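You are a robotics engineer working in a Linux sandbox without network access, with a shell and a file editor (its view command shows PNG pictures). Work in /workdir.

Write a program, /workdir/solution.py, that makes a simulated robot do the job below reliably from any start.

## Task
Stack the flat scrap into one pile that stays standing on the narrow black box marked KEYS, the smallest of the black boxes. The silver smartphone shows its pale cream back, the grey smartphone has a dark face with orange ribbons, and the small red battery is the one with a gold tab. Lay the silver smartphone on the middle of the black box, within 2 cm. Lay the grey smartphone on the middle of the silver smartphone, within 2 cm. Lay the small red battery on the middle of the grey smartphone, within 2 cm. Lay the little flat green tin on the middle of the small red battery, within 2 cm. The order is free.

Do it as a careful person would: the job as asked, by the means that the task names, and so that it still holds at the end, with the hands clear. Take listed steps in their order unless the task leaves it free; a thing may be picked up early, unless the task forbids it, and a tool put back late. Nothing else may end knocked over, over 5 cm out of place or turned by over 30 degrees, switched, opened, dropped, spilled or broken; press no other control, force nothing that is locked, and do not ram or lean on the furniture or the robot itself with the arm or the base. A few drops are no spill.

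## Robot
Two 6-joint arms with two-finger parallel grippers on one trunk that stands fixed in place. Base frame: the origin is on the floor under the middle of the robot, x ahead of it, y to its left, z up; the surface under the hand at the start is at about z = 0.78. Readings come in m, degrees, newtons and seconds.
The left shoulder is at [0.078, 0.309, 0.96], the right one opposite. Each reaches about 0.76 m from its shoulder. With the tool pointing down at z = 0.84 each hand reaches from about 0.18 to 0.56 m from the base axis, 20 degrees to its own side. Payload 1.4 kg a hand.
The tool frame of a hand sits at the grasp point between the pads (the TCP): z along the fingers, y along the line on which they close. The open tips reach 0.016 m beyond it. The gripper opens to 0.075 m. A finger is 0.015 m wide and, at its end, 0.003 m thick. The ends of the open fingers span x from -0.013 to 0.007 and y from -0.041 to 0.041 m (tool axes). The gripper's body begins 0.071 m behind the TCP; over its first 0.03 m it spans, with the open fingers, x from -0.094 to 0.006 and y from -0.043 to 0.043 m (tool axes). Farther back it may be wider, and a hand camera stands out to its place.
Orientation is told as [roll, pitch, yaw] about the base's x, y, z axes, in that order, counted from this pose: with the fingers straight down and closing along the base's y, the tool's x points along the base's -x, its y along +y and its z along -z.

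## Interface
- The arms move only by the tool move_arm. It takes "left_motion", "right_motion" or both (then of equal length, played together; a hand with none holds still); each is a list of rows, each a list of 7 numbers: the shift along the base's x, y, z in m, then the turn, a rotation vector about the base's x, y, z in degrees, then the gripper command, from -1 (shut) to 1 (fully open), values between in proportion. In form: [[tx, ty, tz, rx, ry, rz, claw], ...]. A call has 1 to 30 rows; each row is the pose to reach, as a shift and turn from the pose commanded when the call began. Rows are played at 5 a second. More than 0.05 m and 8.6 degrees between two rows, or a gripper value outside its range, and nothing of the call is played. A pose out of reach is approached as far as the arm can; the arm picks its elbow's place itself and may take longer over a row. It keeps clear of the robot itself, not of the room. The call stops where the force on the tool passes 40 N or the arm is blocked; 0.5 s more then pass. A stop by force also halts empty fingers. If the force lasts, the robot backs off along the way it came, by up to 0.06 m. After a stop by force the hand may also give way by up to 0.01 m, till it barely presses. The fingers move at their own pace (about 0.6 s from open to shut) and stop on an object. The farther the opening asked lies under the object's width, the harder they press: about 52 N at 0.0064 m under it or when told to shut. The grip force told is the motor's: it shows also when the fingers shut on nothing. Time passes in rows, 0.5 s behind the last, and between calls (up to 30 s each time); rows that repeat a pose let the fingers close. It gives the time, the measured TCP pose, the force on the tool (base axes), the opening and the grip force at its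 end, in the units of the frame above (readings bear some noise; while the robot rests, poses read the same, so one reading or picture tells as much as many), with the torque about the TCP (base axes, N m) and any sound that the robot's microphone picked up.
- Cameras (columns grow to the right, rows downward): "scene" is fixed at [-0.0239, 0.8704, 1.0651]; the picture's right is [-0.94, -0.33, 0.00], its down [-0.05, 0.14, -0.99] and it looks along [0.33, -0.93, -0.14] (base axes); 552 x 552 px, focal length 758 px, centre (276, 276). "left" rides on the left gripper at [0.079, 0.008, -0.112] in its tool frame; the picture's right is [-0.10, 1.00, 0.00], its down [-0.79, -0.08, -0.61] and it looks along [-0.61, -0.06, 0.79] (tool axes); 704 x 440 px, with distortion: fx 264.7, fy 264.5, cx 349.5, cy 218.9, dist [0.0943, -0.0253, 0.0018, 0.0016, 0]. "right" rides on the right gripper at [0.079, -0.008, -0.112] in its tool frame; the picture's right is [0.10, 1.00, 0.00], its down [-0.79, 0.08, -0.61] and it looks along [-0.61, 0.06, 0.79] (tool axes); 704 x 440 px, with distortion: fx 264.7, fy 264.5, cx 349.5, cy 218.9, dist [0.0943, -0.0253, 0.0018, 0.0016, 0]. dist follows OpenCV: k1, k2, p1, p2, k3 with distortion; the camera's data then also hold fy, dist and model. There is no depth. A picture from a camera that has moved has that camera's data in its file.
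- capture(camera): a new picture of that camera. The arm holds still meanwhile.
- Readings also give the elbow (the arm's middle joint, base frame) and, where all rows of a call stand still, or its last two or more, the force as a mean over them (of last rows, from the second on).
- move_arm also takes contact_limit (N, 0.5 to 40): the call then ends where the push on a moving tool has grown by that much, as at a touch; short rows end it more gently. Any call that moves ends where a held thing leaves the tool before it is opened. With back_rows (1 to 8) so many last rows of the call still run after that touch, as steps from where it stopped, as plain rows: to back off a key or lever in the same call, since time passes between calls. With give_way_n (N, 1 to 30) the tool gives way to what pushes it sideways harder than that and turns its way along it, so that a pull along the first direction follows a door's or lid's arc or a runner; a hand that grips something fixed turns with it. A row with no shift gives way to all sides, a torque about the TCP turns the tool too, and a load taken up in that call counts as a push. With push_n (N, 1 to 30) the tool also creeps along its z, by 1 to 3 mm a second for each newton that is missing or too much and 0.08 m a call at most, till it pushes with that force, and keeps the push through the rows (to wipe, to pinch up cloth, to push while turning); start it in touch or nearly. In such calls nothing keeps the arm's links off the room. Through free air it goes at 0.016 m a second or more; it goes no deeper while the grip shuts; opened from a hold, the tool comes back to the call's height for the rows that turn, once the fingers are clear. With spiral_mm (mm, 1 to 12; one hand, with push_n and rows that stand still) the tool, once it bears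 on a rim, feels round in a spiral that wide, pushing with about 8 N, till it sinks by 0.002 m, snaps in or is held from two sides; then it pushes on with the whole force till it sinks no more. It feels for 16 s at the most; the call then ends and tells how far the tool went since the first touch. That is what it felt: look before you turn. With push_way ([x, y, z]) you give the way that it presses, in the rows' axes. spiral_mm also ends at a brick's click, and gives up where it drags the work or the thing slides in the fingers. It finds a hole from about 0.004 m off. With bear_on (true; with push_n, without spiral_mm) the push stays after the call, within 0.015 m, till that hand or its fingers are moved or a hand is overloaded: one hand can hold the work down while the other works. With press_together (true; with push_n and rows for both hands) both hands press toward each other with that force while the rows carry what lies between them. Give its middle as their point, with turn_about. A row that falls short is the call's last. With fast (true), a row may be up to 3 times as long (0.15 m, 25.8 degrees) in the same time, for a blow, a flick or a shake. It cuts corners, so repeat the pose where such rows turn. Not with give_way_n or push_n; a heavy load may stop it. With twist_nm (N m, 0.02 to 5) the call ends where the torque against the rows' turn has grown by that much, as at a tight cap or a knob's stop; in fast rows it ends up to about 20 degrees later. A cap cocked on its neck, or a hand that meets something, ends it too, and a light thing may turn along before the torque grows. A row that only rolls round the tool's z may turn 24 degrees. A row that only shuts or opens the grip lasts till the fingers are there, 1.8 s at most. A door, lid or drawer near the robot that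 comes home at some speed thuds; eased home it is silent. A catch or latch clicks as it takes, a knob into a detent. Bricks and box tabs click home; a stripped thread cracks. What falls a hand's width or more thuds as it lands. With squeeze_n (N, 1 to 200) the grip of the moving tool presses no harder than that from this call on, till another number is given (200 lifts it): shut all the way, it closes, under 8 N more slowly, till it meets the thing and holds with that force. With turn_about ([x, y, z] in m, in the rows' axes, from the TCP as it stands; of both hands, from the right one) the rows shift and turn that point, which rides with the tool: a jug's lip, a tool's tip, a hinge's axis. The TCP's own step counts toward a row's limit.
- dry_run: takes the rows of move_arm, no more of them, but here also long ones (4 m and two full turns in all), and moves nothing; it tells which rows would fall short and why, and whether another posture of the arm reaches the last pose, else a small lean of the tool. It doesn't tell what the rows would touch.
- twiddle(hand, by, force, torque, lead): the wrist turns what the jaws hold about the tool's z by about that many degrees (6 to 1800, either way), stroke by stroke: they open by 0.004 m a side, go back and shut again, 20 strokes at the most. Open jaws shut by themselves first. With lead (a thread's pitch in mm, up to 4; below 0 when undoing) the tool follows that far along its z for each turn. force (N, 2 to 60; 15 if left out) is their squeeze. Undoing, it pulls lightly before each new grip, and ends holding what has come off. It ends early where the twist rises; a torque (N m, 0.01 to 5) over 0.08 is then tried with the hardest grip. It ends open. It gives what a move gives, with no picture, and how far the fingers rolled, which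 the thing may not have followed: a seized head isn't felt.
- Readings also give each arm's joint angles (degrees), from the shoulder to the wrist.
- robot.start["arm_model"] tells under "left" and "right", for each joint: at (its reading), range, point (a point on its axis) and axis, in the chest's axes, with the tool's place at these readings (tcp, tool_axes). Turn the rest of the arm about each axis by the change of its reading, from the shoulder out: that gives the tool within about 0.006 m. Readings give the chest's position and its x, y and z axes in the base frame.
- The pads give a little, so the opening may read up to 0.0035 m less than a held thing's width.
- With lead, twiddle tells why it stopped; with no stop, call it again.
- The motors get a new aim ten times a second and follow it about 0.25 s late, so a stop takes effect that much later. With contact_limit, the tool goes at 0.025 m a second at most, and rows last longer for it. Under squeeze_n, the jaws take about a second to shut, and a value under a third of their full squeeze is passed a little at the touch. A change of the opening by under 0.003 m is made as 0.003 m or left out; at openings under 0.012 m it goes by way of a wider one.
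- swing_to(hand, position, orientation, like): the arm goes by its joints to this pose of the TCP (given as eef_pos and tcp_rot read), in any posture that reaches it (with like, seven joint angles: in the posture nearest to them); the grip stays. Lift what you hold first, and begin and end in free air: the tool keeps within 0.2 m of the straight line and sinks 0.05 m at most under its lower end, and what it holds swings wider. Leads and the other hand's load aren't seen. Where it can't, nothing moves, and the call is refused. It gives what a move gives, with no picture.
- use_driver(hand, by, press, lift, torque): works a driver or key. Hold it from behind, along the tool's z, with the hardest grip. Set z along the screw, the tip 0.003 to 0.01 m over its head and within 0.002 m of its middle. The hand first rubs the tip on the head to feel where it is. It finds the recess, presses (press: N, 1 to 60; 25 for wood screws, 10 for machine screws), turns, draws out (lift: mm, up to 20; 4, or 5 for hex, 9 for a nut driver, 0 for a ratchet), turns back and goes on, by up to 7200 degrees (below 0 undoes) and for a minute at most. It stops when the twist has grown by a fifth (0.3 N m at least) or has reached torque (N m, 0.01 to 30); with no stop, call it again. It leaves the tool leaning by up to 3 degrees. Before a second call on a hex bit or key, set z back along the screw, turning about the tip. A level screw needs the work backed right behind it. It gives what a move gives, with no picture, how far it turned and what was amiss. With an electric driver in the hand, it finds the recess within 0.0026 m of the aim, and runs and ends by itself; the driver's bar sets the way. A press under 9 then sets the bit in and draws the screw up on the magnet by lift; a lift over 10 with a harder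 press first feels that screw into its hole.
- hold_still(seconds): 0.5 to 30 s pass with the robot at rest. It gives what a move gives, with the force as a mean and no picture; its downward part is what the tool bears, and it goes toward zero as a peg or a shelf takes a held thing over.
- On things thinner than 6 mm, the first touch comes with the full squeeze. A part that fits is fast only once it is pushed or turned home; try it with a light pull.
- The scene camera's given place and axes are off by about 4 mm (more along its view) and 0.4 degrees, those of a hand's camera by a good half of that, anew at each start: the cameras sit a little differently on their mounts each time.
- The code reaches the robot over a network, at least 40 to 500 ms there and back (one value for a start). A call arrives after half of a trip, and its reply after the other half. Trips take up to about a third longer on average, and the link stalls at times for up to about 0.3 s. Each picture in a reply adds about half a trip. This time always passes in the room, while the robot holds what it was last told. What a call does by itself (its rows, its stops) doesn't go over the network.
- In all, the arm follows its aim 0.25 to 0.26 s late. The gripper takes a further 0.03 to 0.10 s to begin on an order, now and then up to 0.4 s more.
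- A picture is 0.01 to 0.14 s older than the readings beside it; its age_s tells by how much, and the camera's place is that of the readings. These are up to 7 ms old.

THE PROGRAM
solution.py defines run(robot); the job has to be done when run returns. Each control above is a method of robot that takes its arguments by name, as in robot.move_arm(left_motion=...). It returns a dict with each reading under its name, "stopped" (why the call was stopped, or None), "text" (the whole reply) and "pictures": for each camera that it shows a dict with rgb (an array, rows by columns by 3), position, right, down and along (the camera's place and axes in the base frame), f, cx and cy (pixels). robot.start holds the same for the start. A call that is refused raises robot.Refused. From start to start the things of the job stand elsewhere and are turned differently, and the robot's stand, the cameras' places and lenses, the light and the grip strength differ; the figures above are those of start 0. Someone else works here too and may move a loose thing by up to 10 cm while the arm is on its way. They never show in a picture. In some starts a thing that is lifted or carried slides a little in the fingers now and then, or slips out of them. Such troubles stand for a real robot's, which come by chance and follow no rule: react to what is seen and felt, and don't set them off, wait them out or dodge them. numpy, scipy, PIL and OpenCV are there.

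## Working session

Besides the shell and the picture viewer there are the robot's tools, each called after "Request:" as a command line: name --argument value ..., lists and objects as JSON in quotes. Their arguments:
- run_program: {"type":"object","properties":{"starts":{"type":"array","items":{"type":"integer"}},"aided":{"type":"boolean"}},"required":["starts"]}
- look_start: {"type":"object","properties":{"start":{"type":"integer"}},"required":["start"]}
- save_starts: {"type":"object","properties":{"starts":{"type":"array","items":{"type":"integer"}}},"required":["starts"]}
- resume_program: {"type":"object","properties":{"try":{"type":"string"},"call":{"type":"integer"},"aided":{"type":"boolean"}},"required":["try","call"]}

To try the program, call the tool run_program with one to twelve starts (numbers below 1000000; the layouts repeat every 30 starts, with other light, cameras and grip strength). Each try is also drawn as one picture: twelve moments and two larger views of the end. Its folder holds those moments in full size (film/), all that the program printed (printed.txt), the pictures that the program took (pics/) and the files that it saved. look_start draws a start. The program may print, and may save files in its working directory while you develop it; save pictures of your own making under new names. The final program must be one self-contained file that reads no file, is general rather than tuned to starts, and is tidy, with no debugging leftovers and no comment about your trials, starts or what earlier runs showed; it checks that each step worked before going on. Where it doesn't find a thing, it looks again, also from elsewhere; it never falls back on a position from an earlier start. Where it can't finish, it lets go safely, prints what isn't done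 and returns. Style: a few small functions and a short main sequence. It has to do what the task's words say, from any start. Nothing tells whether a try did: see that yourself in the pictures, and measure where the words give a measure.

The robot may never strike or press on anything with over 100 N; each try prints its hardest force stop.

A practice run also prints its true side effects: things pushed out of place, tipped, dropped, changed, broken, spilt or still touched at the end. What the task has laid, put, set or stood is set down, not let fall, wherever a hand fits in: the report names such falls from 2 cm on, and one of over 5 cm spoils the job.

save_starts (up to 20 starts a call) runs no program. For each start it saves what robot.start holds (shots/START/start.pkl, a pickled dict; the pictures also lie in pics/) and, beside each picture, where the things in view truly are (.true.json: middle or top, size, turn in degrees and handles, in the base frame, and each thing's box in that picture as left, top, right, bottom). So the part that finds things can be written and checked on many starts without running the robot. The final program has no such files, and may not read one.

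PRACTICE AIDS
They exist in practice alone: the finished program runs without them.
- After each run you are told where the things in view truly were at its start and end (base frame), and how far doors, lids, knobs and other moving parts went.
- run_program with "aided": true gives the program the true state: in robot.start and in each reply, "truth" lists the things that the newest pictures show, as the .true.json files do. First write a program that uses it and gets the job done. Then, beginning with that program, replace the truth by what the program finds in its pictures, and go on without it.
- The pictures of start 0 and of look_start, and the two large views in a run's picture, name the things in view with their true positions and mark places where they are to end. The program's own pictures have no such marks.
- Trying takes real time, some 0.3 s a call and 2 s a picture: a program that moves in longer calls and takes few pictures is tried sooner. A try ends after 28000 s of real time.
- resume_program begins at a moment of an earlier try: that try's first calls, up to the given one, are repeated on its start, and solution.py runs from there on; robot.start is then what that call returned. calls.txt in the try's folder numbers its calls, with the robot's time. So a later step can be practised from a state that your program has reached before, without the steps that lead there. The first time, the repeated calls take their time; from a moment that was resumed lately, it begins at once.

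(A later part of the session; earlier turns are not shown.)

```bash
cd /workdir && cat seat.py && cat tail.py && cat lg.sh && cat vw.py
```

```text
import sys,glob,time,itertools,numpy as np,cv2,main as M,vw
from main import *
from scipy.optimize import minimize
from multiprocessing import Pool
np.set_printoptions(precision=1,suppress=True,linewidth=200)
BODY=(slab(outline(90, 50, 6, (0, 0, -2.5)), 7, (150, 141, 123), (65, 58, 49))+[((35, 35, 35), outline(87, 47, 5, (0, 0, -2.5)))])
DISP=moved(level(-2.5,0,0,-3),DISPLAY)
def reseat(view,pose):
    half=np.array([72,52])
    grid = mesh(np.arange(-half[0], half[0] + 1), np.arange(-half[1], half[1] + 1), 0) / 1000
    rgb,seen=view.sample(apply(pose,grid)); eye=apply(inv(pose),view.pose[:3,3])*1000
    shown=unit(contrast(rgb,seen,1.5,6))
    def like(p):
        return shown@unit(contrast(paint(moved(level(p[0],p[1],0,p[2]),BODY)+DISP,eye,half)[0],seen,1.5,6))
    base=like((0,0,0))
    best=np.array(max(itertools.product(range(-15,16,5),range(-18,19,3),range(-21,22,7)),key=like),float)
    return base,like(best),best
def one(d):
    out=[]
    for v in vw.loadviews(d):
        f=[x for x in getattr(v,'fits',[]) if x[0]=='grey phone' and x[4].endswith('confirm<pick') and x[3]>0.5]
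        if not f: continue
        if 'start93' in d and v.n>240: break
        x=f[0]; t=time.time()
        b,l,p=reseat(v,x[2])
        out.append(f"{l-b:.3f} {d[5:]} {v.n} z{tip_height(v.hand())*1e3:.0f} comp {x[3]:.2f} base {b:.2f} {p} {time.time()-t:.1f}s")
    return out
if __name__=='__main__':
    with Pool(2) as p:
        for o in p.imap(one,sys.argv[1:]): print(*o,sep='\n',flush=True)


# ======== development logging ========
import pickle as _pk, time as _tm, sys as _sys, builtins as _bi
np.set_printoptions(precision=1, suppress=True, linewidth=200)
_U = np.array([1e3] * 3 + [57.3] * 3)
_S = {'n': 0, 'views': [], 'truth': {}}
_F = open('log.txt', 'w')
def _log(*a): _bi.print(*a, file=_F, flush=True)
def print(*a, **k): _bi.print(f"#{_S['n']}", *[str(x)[:110] for x in a], **k); _log('!!!', *a)
def _p6(T):
    return np.r_[T[:3, 3] * 1e3, Rotation.from_matrix(T[:3, :3]).as_euler('ZYX', degrees=True)]
def _who(k=2):
    f = _sys._getframe(k); o = []
    while f and len(o) < 3:
        if not f.f_code.co_name.startswith(('_', '<')): o.append(f.f_code.co_name)
        f = f.f_back
    return '<'.join(o)
_play = Arm.play
def _lplay(self, poses, **o):
    b = self.pose()
    try: _play(self, poses, **o)
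    finally:
        r = self.reply
        _log(f"  #{_S['n']} t{r['clock']} {self.name[0]} {_who()} n{len(poses)} ask{offset(poses[-1], b)[:3]*1e3} got{offset(self.pose(), b)[:3]*1e3} rot{offset(self.pose(), poses[-1])[3:]*57.3} z{tip_height(self.pose())*1e3:.1f} F{r[self.name+'_wrist_force']} o{r[self.name+'_opening']} g{r[self.name+'_gripper_force']}", *[f'{k}:{v}' for k, v in r.items() if 'sound' in k or 'heard' in k], *([r['text'][:400]] if r['stopped'] else []))
Arm.play = _lplay
_rest = Arm.rest
def _lrest(self):
    b = self.pose(); c = _S['n']; _rest(self); k = _S['n'] - c
    if np.linalg.norm(offset(self.pose(), b)[:3]) > 0.0005: _log('  REST', k, offset(self.pose(), b) * _U)
Arm.rest = _lrest
_view = Arm.view
def _lview(self):
    v = _view(self); v.n = _S['n']; v.arm = self.name; v.free0 = v.free.copy(); v.gap = self.gap(); _S['views'].append(v); return v
Arm.view = _lview
_corr = Arm.correct
def _lcorr(self, shift):
    _corr(self, shift); _log('CORRECT', self.name, shift * 1e3, '->', self.mount[:3, 3] * 1e3)
Arm.correct = _lcorr
_align = align
def align(views, fixed=()):
    b = [v.hand() for v in views]; out = _align(views, fixed)
    if len(views) == 1: _log(f"LOOK #{views[0].n} specks {len(out)} change{offset(views[0].hand(), b[0])*_U} err{offset(views[0].hand(), views[0].read @ views[0].mount)*_U} tipz {tip_height(views[0].hand())*1e3:.1f}")
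    else: _log('SURVEY', len(out), 'front', np.percentile(out[:, 0], 0.3).round(3))
    return out
_fit = fit
def fit(views, name, pose, ways=LYING):
    s, T = _fit(views, name, pose, ways)
    if _sys._getframe(1).f_code.co_name != '<genexpr>':
        _log(f"  FIT {_who()} {name} s={s:.2f} own{offset(inv(pose) @ T, np.eye(4))*_U} at{_p6(T)}")
        views[0].__dict__.setdefault('fits', []).append((name, pose, T, s, _who()))
    elif s > 0.4: _log(f"    guess {name} s={s:.2f} at{_p6(T)}")
    return s, T
_fa = Job.find_all
def _lfa(self, views):
    f = _fa(self, views)
    for n in PILE: _log('FOUND', n, _p6(f[n]) if n in f else None)
    return f
Job.find_all = _lfa
_plan = plan
def plan(things, name, *a):
    t = _tm.process_time(); g, goal = _plan(things, name, *a)
    _log('PLAN', g.name, g.arm.name, Rotation.from_matrix(g.pose[:3, :3] @ DOWN).as_euler('ZYX', degrees=True), 'open', round(g.opening, 3), 'strain', np.round(g.arm.strains(things[g.name] @ g.pose), 1), np.round(g.arm.strains(goal @ g.pose), 1), 'to', _p6(goal), 'cpu', round(_tm.process_time() - t, 1))
    if goal[2, 3] < 0.8: print('via bench:', g.name)
    return g, goal
class _Proxy:
    def __init__(s, r):
        s.r = r; s.start = dict(r.start); s.Refused = r.Refused
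        if not {'left', 'right'} <= set(s.start.get('pictures') or {}):
            s.start['pictures'] = {c: r.capture(camera=c)['pictures'][c] for c in ('left', 'right')}
    def __getattr__(s, k):
        def f(**a):
            _S['n'] += 1; return getattr(s.r, k)(**a)
        return f
_SEED = {}
_init = Job.__init__
def _linit(self, robot):
    _init(self, robot); self.last_seen = {n: level(x / 1e3, y / 1e3, z / 1e3, a) for n, (x, y, z, a) in _SEED.items()}
Job.__init__ = _linit
_run = run
def run(robot):
    try: _run(_Proxy(robot))
    finally:
        _log('CPU', _tm.process_time(), 'calls', _S['n'], 'pictures', len(_S['views']))
        _pk.dump([{**{k: x for k, x in v.__dict__.items() if k not in ('picture', 'free', 'free0', 'marks', 'rays')}, 'picture': {**v.picture, 'rgb': cv2.imencode('.png', v.picture['rgb'])[1]}, 'free': cv2.imencode('.png', v.free0)[1]} for v in _S['views']], open('views.pkl', 'wb'))
#!/bin/bash
# lg.sh run from to : log lines between call numbers
awk -v a=$2 -v b=$3 '{ if (match($0,/#[0-9]+/)) n=substr($0,RSTART+1,RLENGTH-1)+0; if (n>=a && n<=b) print }' runs/$1/log.txt | sed -e 's/<build<run//; s/<build//; s/  */ /g; s/\[ /[/g' | cut -c1-${4:-170}
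import pickle, numpy as np, cv2, main as M
def loadviews(d):
    out=[]
    for x in pickle.load(open(d+'/views.pkl','rb')):
        v=M.View.__new__(M.View); v.__dict__.update(x)
        v.picture={**x['picture'],'rgb':cv2.imdecode(x['picture']['rgb'],1)}; v.free=cv2.imdecode(x['free'],0)
        out.append(v)
    return out
def sheet(d,ns,out,crop=(202,20,502,300),scale=1.5,cols=3,marks=False):
    V={v.n:v for v in loadviews(d)}; ims=[]
    for n in ns:
        v=V[n]; im=v.picture['rgb'][...,::-1].copy()
        x0,y0,x1,y1=crop; im=cv2.resize(im[y0:y1,x0:x1],None,fx=scale,fy=scale,interpolation=cv2.INTER_CUBIC)
        if marks:
            for name,p0,T,s,w in getattr(v,'fits',[]):
                if w.startswith('find'): continue
                l,wd,h=M.SIZE[name]
                P=v.project(M.apply(T,M.outline(l*1e3,wd*1e3,1)/1000))
                cv2.polylines(im,[((P-[x0,y0]+.5)*scale*16).astype(np.int32)],True,(255,255,0),1,cv2.LINE_AA,4)
        cv2.putText(im,str(n),(4,18),0,0.6,(0,255,255),2); ims.append(im)
    while len(ims)%cols: ims.append(ims[0]*0)
    cv2.imwrite(out,np.vstack([np.hstack(ims[i:i+cols]) for i in range(0,len(ims),cols)]))
```

```bash
cd /workdir && sed -n 420,930p main.py
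```

```text
        """The pose, drawn in toward the arm's base as far as the reach needs."""
        inward = unit(self.base[:2] - pose[:2, 3])
        nearer = (level(*(inward * d), 0) @ pose for d in np.arange(0, 0.2, 0.002))
        return next((p for p in nearer if max(self.strains(p)[:2]) <= 1), pose)

    def coordinates(self, pose):
        """Position, yaw, lean and roll, with the yaw counted the way round that the wrist can go."""
        yaw, pitch, roll = Rotation.from_matrix(pose[:3, :3] @ DOWN).as_euler("ZYX", degrees=True)
        x, y, _ = pose[:3, 3] - self.base
        back = np.degrees(np.arctan2(y, x)) - 180
        return np.r_[pose[:3, 3], back + (yaw - back) % 360, -pitch, roll]

    def check(self, reply):
        """Takes a call's readings: it must have run through, and gripping fingers must not have closed any farther."""
        gripped, gap = self.reply[self.name + "_gripper_force"] > 10, self.gap()
        self.reply = reply
        if gripped and self.gap() < gap - 0.0009:
            raise Setback(f"the {self.name} hand has lost its hold")
        if reply["stopped"]:
            raise Setback(f"the {self.name} arm stopped: {reply['stopped']}")

    def play(self, poses):
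        """Plays poses as steps from where the hand is now."""
        steps = [offset(pose, self.pose()) for pose in poses]
        rows = [[*s[:3], *np.degrees(s[3:]), 2 * self.opening / WIDE - 1] for s in steps]
        try:
            self.check(self.robot.move_arm(**{self.name + "_motion": rows}))
        except self.robot.Refused as refusal:
            raise Setback(f"a move was refused: {refusal}")

    def rest(self):
        """Waits till the arm has stopped swaying."""
        for _ in range(8):
            before = self.pose()
            self.check(self.robot.hold_still(seconds=0.5))
            if np.linalg.norm(offset(self.pose(), before)[:3]) < 0.0005:
                break

    def move(self, goal, pace):
        """Eases along a straight line, which is bent inward where it leaves the reach."""
        line = np.linspace(self.coordinates(self.pose()), self.coordinates(goal), 20)
        line[1:, :3] = [self.within_reach(hand_pose(p[:3], *p[3:]))[:3, 3] for p in line[1:]]
        steps = np.diff(line, axis=0)
        along = np.cumsum(np.maximum(np.linalg.norm(steps[:, :3], axis=1) / pace, abs(steps[:, 3:]).sum(1) / 7) + 1e-6)
        path, rows = interp1d(np.r_[0, along / along[-1]], line, axis=0), np.pi / 2 * along[-1]
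        legs = int(rows / 28) + 1
        shares = np.sin(np.linspace(0, np.pi / 2, int(rows / legs) + 2)[1:]) ** 2
        for leg in range(legs):
            self.play([hand_pose(p[:3], *p[3:]) for p in path((leg + np.r_[shares, 1]) / legs)])

    def settle(self, goal):
        """Moves to a pose and takes up what the soft joints leave over."""
        goal = self.within_reach(goal)
        for _ in range(4):
            self.move(goal, 0.012)
            rest = offset(goal, self.pose())
            if np.linalg.norm(rest[:3]) < 0.0015 and np.linalg.norm(rest[3:]) < 0.012:
                break

    def travel(self, goal, height, opening=None):
        """Goes up and over the goal, with the finger tips at least this high above the bench."""
        def aloft(pose):
            return raised(pose, max(0, height - tip_height(pose)))

        start = aloft(self.pose())
        for _ in range(3):
            if start[2, 3] - self.pose()[2, 3] > 0.005:
                self.move(start, 0.015)
        self.opening = opening or self.opening
        if goal is not None:
            self.move(aloft(goal), 0.03)
        self.rest()

    def lower(self, goal, depth):
        """Sinks to this pose and up to depth beyond. If it comes to bear on something, it eases off and says so."""
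        push = 0
        while (height := self.pose()[2, 3] - goal[2, 3]) > -depth:
            force = self.reply[self.name + "_wrist_force"][2]
            if push >= np.clip(0.004 + 2 * height, 0.004, 0.02) or push and force > 7:
                self.play([raised(self.pose(), push)] * 2)
                return True
            step = np.clip(height / 2.5, 0.002, 0.006)
            free = height > 0.004 and not push
            self.play([raised(goal, height - step) if free else raised(self.pose(), -step)] * 2)
            push = push + step if self.pose()[2, 3] - goal[2, 3] > height - 0.3 * step else 0
        return False

    def lift(self, height):
        """Rises in steps so short that the joints' friction can't draw the hand sideways."""
        start = self.pose()
        for _ in range(20):
            risen = self.pose()[2, 3] - start[2, 3]
            if risen >= height:
                break
            self.play([raised(start, risen + np.clip(height, 0.0012, 0.004))] * 2)

    def set_opening(self, opening):
        self.opening = opening
        self.play([self.pose()] * 6)

    def park(self):
        rest = hand_pose([0.28, 0.42 * self.side, 0.98])
        if apart(self.pose(), rest) > 0.05:
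            self.travel(rest, 0.1)


# ---------------------------------------------------------------- planning

LEANS = {0: 0, 10: 0.5, 20: 1, 30: 1.5, 38: 3.2, 45: 5}  # degrees, and what each costs


@dataclass
class Grip:
    name: str
    arm: Arm
    pose: np.ndarray  # of the hand, in the thing's frame
    width: float
    opening: float
    cost: float


def grips(name, arms):
    """The ways to pinch a thing at its middle, with the finger tips level with its underside."""
    length, width, depth = SIZE[name]
    turns = range(0, 360, 90 if length < 0.06 else 180)
    for arm, turn, lean, play in itertools.product(arms, turns, LEANS, (0.022, 0.012)):
        hand = hand_pose([0, 0, 0], 0, lean)
        pose = level(0, 0, -depth, turn) @ frame([-0.005, 0, 0] - apply(hand, TIP)) @ hand
        across = length if turn % 180 else width
        yield Grip(name, arm, pose, across, across + play, LEANS[lean] + turn % 180 / 180 + 1.5 * (play < 0.02))


def blocks(things, but):
    """The other things as upright blocks: pose of the top, and half length and width."""
    for name, pose in things.items():
        if name != but:
            yield pose, np.array(SIZE[name][:2]) / 2
            if name == "grey phone":
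                yield pose @ level(-0.017, 0.012, 0.0145, -20), np.array([0.0045, 0.015])


def face_points(name, z, margin=0):
    return mesh(*(np.linspace(-1, 1, 15) * (size / 2 + margin) for size in SIZE[name][:2]), z)


def clearance(things, name, points):
    """How far points in a thing's frame keep from whatever stands higher than its underside."""
    pose = things[name]
    gaps = [np.linalg.norm(np.maximum(np.c_[abs(p[:, :2]) - half, p[:, 2]], 0), axis=1).min()
            for top, half in blocks(things, name) if top[2, 3] > pose[2, 3] - SIZE[name][2] + 0.003
            for p in [apply(inv(top) @ pose, points.reshape(-1, 3))]]
    return min(gaps, default=1)


def headroom(things, name):
    """How far sideways a thing keeps from whatever lies on it or hangs over it."""
    above = {n: pose for n, pose in things.items() if pose[2, 3] - SIZE[n][2] > things[name][2, 3] - 0.003}
    return clearance(above | {name: things[name]}, name, face_points(name, 0)) if above else 1


def grip_cost(things, grip, least_room=0.002):
    """How awkward a grip is where its thing lies: infinite if the hand doesn't reach or fit, or can't lift it out."""
    strain = max(0, *grip.arm.strains(raised(things[grip.name] @ grip.pose, 0.015)))
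    if strain > 1:
        return np.inf
    hand = apply(grip.pose, hand_points(grip.opening))
    room = min(clearance(things, grip.name, hand), headroom(things, grip.name) - 0.002)
    return np.inf if room < least_room else grip.cost + 4 * strain ** 2 + 500 * max(0.008 - room, 0)


def takeable(things, ways):
    return [grip for grip in ways if grip_cost(things, grip) < np.inf]


def lies_on_pile(things, name, leeway):
    x, y, z = (inv(things[BELOW[name]]) @ things[name])[:3, 3]
    return np.hypot(x, y) < leeway and abs(z - SIZE[name][2]) < 0.004 and things[name][2, 2] > 0.99


def piled(things):
    """The names of the things that lie on the pile, from the box up; the last one only if it is well centred."""
    names = list(itertools.takewhile(lambda n: n in things and (n == "box" or lies_on_pile(things, n, 0.019)), PILE))
    return names[:-1] if names[1:] and not lies_on_pile(things, names[-1], LEEWAY[names[-1]]) else names


def pile_goal(things, name, turn):
    return things[BELOW[name]] @ level(*SHIFT.get(name, (0, 0)), SIZE[name][2], turn)


def crowding(things, name, ways):
    """How awkward a pile that goes on from this thing would make it to take the later things near it."""
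    cost = 0
    for later in PILE[PILE.index(name) + 1:]:
        if later in things and apart(things[later], things[name]) < 0.13:
            cost += min(grip_cost(things, grip, 0.006) for grip in ways[later])
        things = things | {later: pile_goal(things, later, 0)}
    return cost


def pile_goals(things, name, ways):
    """The poses that a thing can have on the pile, each with a cost that favours room and lying in line."""
    line = things["box" if name == "grey phone" else BELOW[name]][:3, 0]
    for turn in range(0, 360, 15):
        after = things | {name: pile_goal(things, name, turn)}
        room = clearance(after, name, face_points(name, -SIZE[name][2]))
        if room > 0.006:
            cost = 2 * abs(after[name][:3, 1] @ line) + 300 * max(0.011 - room, 0)
            yield cost + crowding(after, name, ways), after[name]


def free_spots(things, name, front):
    """Poses on the open bench, clear of the other things and the pile, each with a cost that favours the middle."""
    def radius(n):
        return np.hypot(*SIZE["silver phone" if n == "box" else n][:2]) / 2

    spots = [level(front + x, y, BENCH + SIZE[name][2])
             for x in np.arange(0.015 + radius(name), 0.27 - radius(name), 0.02) for y in np.arange(-0.3, 0.25, 0.02)]
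    spots = [spot for spot in spots
             if all(apart(spot, pose) > radius(name) + radius(n) + 0.01 for n, pose in things.items() if n != name)]
    spots = sorted(((10 * apart(spot, level(0.3, 0, 0)), spot) for spot in spots), key=first_item)
    return [(cost, spot @ level(0, 0, 0, turn)) for cost, spot in spots[:40:2] for turn in range(0, 360, 45)]


def cheapest(options):
    """The option of least finite cost, or None."""
    return min((option for option in options if option[0] < np.inf), key=first_item, default=None)


def deliveries(things, ways, goals):
    """For each of the grips that can lay its thing at one of the goals: the cost, the grip and that goal."""
    goals = [(cost, goal) for cost, goal in goals if cost < np.inf]
    best = (cheapest((cost + grip_cost(things | {grip.name: goal}, grip), grip, goal) for cost, goal in goals)
            for grip in ways)
    return [option for option in best if option]


def best_move(things, options):
    return cheapest((cost + grip_cost(things, grip), grip, goal) for cost, grip, goal in options)


def move_aside(things, name, ways, front):
    """The best move of a thing to a free spot, or None."""
    return best_move(things, deliveries(things, takeable(things, ways[name]), free_spots(things, name, front)))


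def move_on(things, name, ways, front):
    """The best move of a thing to the pile, else to a spot from which another grip gets it there, or None."""
    onward = deliveries(things, ways[name], pile_goals(things, name, ways))
    if (move := best_move(things, onward)) or not takeable(things, ways[name]):
        return move
    spots = [(cost + then[0], spot) for cost, spot in free_spots(things, name, front)
             if (then := best_move(things | {name: spot}, onward))]
    return best_move(things, deliveries(things, takeable(things, ways[name]), spots))


def moves(things, name, ways, front):
    """Moves that bring a thing nearer the pile: its own, that of a neighbour in its way, that of the pile's top."""
    def without(names):
        return {n: pose for n, pose in things.items() if n not in names}

    yield move_on(things, name, ways, front)
    later = [n for n in PILE[PILE.index(name) + 1:] if n in things]
    for count in range(1, len(later) + 1):
        for others in itertools.combinations(later, count):
            if move_on(without(others), name, ways, front):
                yield from (move_aside(things, other, ways, front) for other in others)
    if any(takeable(without(piled(things)[1:]), ways[n]) and not takeable(things, ways[n]) for n in [name, *later]):
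        yield move_aside(things, BELOW[name], ways, front)


def plan(things, name, ways, front):
    """The grip and goal of the next move."""
    for move in filter(None, moves(things, name, ways, front)):
        return move[1:]
    raise Setback(f"no way to move the {name}")


# ---------------------------------------------------------------- the job

class Job:
    def __init__(self, robot):
        self.arms = [Arm(robot, "right", -1), Arm(robot, "left", 1)]
        self.map, self.front = [], None
        self.ways = {name: list(grips(name, self.arms)) for name in PILE[1:]}
        self.things, self.last_seen, self.held = {}, {}, None

    def look(self, arm):
        view = arm.view()
        if len(align([view], self.map)):
            arm.error = offset(view.hand(), arm.read_pose())
        return view

    def survey(self, shift):
        """Looks over the bench with both hands' cameras, from places moved by shift, and finds the things."""
        views, readings = [], []
        self.arms[1].park()
        for arm in self.arms:
            for x, y, z, lean in (0.28, 0.05, 0.97, 0), (0.45, 0.13, 0.96, 10), (0.29, 0.24, 0.98, 0):
                arm.travel(hand_pose([x + shift[0], (y + shift[1]) * arm.side, z], 0, lean), 0.1, WIDE)
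                views.append(arm.view())
                readings.append(arm.read_pose())
            arm.park()
        specks = align(views, self.map)
        if len(specks) < 200:
            raise Setback("the bench isn't seen")
        if not self.map:
            self.map, self.front = views, np.percentile(specks[:, 0], 0.3)
        for arm, view, reading in zip(self.arms, views[::3], readings[::3]):
            arm.error = offset(view.hand(), reading)
        self.last_seen |= self.things
        self.things = self.find_all(views)

    def find_all(self, views):
        """Finds the things from the top of the pile down. What is hidden by others is taken to have stayed."""
        found = {}
        for name in reversed(PILE):
            last = self.last_seen.get(name)
            near = [] if last is None else [pose for pose in found.values() if apart(pose, last) < 0.05]
            if any(pose[2, 3] > last[2, 3] + 0.003 for pose in near):
                likeness, pose = fit(views, name, last)
                pose = pose if likeness > 0.6 else last
            else:
                pose = locate(views, name, self.searches(views, name))
            if pose is not None or near and name == "box":
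                found[name] = last if pose is None else pose
        return found

    def searches(self, views, name):
        """Sets of guesses at a thing's pose: where it was, moved along with the pile, on the bench, on other things."""
        depth, known = SIZE[name][2], self.last_seen
        if name in known:
            yield [known[name]]
        if name in piled(known)[1:]:
            yield guesses(views, name, self.front, known[name], 0.13)
        yield guesses(views, name, self.front, level(0, 0, BENCH + depth))
        if name != "box":
            for top, _ in blocks(known, name):
                yield guesses(views, name, self.front, raised(top, depth), 0.06)

    def confirm(self, view, name):
        """Sees whether a thing is still in its place, and notes where it is now."""
        last = self.things[name]
        pose = locate([view], name, [[last], guesses([view], name, self.front, last, 0.13)])
        if pose is not None:
            self.things[name] = pose
        return pose is not None and not differ(pose, last)

    def pick(self, grip):
        name, arm = grip.name, grip.arm
        arm.travel(self.things[name] @ grip.pose, 0.075, grip.opening)
        for height in 0.035, 0.015, None:
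            if not self.confirm(self.look(arm), name):
                raise Setback(f"the {name} has moved")
            if height:
                arm.settle(raised(self.things[name] @ grip.pose, height))
        self.straddle(arm, self.things[name] @ grip.pose)
        self.held = grip
        arm.set_opening(0)
        shallow = apply(inv(self.things[name]) @ arm.pose(), TIP)[2] > -0.35 * SIZE[name][2]
        likeness, pose = fit([self.look(arm)], name, self.things[name])
        if likeness < FAINT or shallow or abs(arm.gap() - grip.width + 0.001) > 0.004:
            self.let_go()
            raise Setback(f"the fingers missed the {name}")
        across = arm.pose()[:3, 1]
        arm.correct(across * (across @ (pose - arm.pose())[:3, 3]))
        self.held = replace(grip, pose=inv(pose) @ arm.pose())
        arm.lift(0.008)

    def straddle(self, arm, goal):
        """Lowers the open fingers beside a thing, till their tips touch the bench or nearly what it lies on."""
        if tip_height(goal) > 0.003:
            arm.lower(raised(goal, 0.0025), 0)
        elif not arm.lower(goal, 0.01):
            raise Setback("the fingers don't feel the bench")
        elif tip_height(arm.pose()) < 0.008:
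            arm.correct(np.array([0, 0, -tip_height(arm.pose())]))
        if arm.pose()[2, 3] > goal[2, 3] + 0.006:
            raise Setback("something is in the fingers' way")

    def watch_hold(self):
        """Takes a picture, notes how the held thing has slid in the fingers, and masks it in that picture."""
        name, arm = self.held.name, self.held.arm
        view = self.look(arm)
        pose = locate([view], name, [[view.hand() @ inv(self.held.pose)]], FAINT)
        if pose is None:
            raise Setback(f"the {name} has slid in the fingers")
        self.held = replace(self.held, pose=inv(pose) @ view.hand())
        view.hide(apply(pose, np.vstack([face for _, face in FACES[name]]) / 1000))
        return view

    def carrying_height(self):
        """The height of the finger tips at which the held thing clears all others, though the arm dips on its way."""
        name, hand = self.held.name, self.held.arm.pose()
        underside = apply(hand @ inv(self.held.pose), face_points(name, -SIZE[name][2]))
        highest = max((top[2, 3] for top, _ in blocks(self.things, name)), default=BENCH)
        return highest + 0.023 + tip_height(hand) - underside[..., 2].min()

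    def carry(self, hand):
        self.held.arm.travel(hand, self.carrying_height())

    def viewpoint(self, view, hand, name, tried):
        """An untried place over the bench, near a pose of the hand, from which a thing shows past the held one."""
        def cost(pose):
            hidden = 1 - view.sample(apply(view.hand() @ inv(pose), top))[1].mean()
            detour = 10 * apart(pose, hand) + abs(offset(pose, hand)[5])
            distance = 10 * apart(pose @ inv(view.mount), self.things[name])
            strain = max(0, *self.held.arm.strains(pose))
            return 10 * hidden + detour + distance + strain ** 4 + 5 * any(apart(pose, old) < 0.05 for old in tried)

        top = apply(self.things[name], face_points(name, 0, 0.01))
        shifts, rise = np.linspace(-0.105, 0.105, 15), self.carrying_height() - tip_height(hand)
        places = [nudge(hand, np.array([x, y, rise, 0, 0, turn]))
                  for x in shifts for y in shifts for turn in (-0.5, 0, 0.5)]
        return min((pose for pose in places if pose[0, 3] > self.front + 0.025), key=cost, default=hand)

    def aim(self):
        """The held thing's goal on the pile, after a fresh look at the pile from beside it."""
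        name, support = self.held.name, BELOW[self.held.name]
        view, tried = self.watch_hold(), []
        for _ in range(4):
            options = deliveries(self.things, [self.held], pile_goals(self.things, name, self.ways))
            if not options:
                break
            goal, last = options[0][2], self.things[support]
            tried.append(self.viewpoint(view, goal @ self.held.pose, support, tried))
            self.carry(tried[-1])
            view = self.watch_hold()
            if self.confirm(view, support):
                return self.things[support] @ inv(last) @ goal
        raise Setback(f"the {support} isn't where the {name} can be laid on it")

    def place(self, goal):
        name, arm = self.held.name, self.held.arm
        self.carry(goal @ self.held.pose)
        for height in 0.02, 0.013:
            arm.settle(raised(goal @ self.held.pose, height))
            self.watch_hold()
        hand = goal @ self.held.pose
        if not arm.lower(hand, 0.005) or arm.pose()[2, 3] > hand[2, 3] + 0.007:
            raise Setback(f"the {name} doesn't come to rest at the right height")
        self.things[name] = goal
        self.let_go()
        if not self.confirm(self.look(arm), name):
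            raise Setback(f"the {name} has not stayed where it was laid")

    def let_go(self):
        """Opens the hand, with the finger tips raised just enough not to drag what is under them, and leaves."""
        arm = self.held.arm
        arm.lift(0.0008)
        arm.set_opening(min(arm.gap() + 0.014, WIDE))
        self.held = None
        arm.lift(0.008)
        arm.travel(None, tip_height(arm.pose()) + 0.03)

    def put_down(self):
        """Lays whatever is still in a hand back in its place if that is near, else on a free spot of the bench."""
        if not self.held:
            return
        name, arm = self.held.name, self.held.arm
        arm.rest()
        if arm.gap() < 0.01:
            self.held, arm.opening = None, 0.004
            return
        if apart(arm.pose(), self.things[name] @ self.held.pose) > 0.012:
            spots = deliveries(self.things, [self.held], free_spots(self.things, name, self.front))
            goal = spots[0][2] if spots else self.things[name]
            self.carry(goal @ self.held.pose)
            self.look(arm)
            self.things[name] = goal
        arm.lower(self.things[name] @ self.held.pose, 0.03)
        self.let_go()

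    def missing(self):
        return PILE[len(piled(self.things)):]

    def build(self):
        """Moves things till the pile is whole."""
        for _ in range(10):
            if not self.missing():
                return
            name = self.missing()[0]
            if name not in self.things:
                raise Setback(f"the {name} isn't seen")
            grip, goal = plan(self.things, name, self.ways, self.front)
            grip.cost += 0.5  # so that a grip which keeps failing gives way to others
            for arm in self.arms:
                if arm is not grip.arm:
                    arm.park()
            self.pick(grip)
            self.place(self.aim() if goal[2, 3] > BENCH + SIZE["box"][2] else goal)


def run(robot):
    job = Job(robot)
    for shift in [(0, 0), (0, 0), (-0.03, 0.04), (0.02, -0.04)] * 4:
        try:
            job.put_down()
            job.survey(shift)
            if not job.missing():
                print("The pile stands.")
                return
            job.build()
        except Setback as setback:
            print(f"Setback: {setback}.")
    for step in job.put_down, job.put_down, *(arm.park for arm in job.arms):
        with contextlib.suppress(Setback):
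            step()
    print("Not done: the pile is unchecked or lacks these things:", *job.missing(), sep="\n  ")
```

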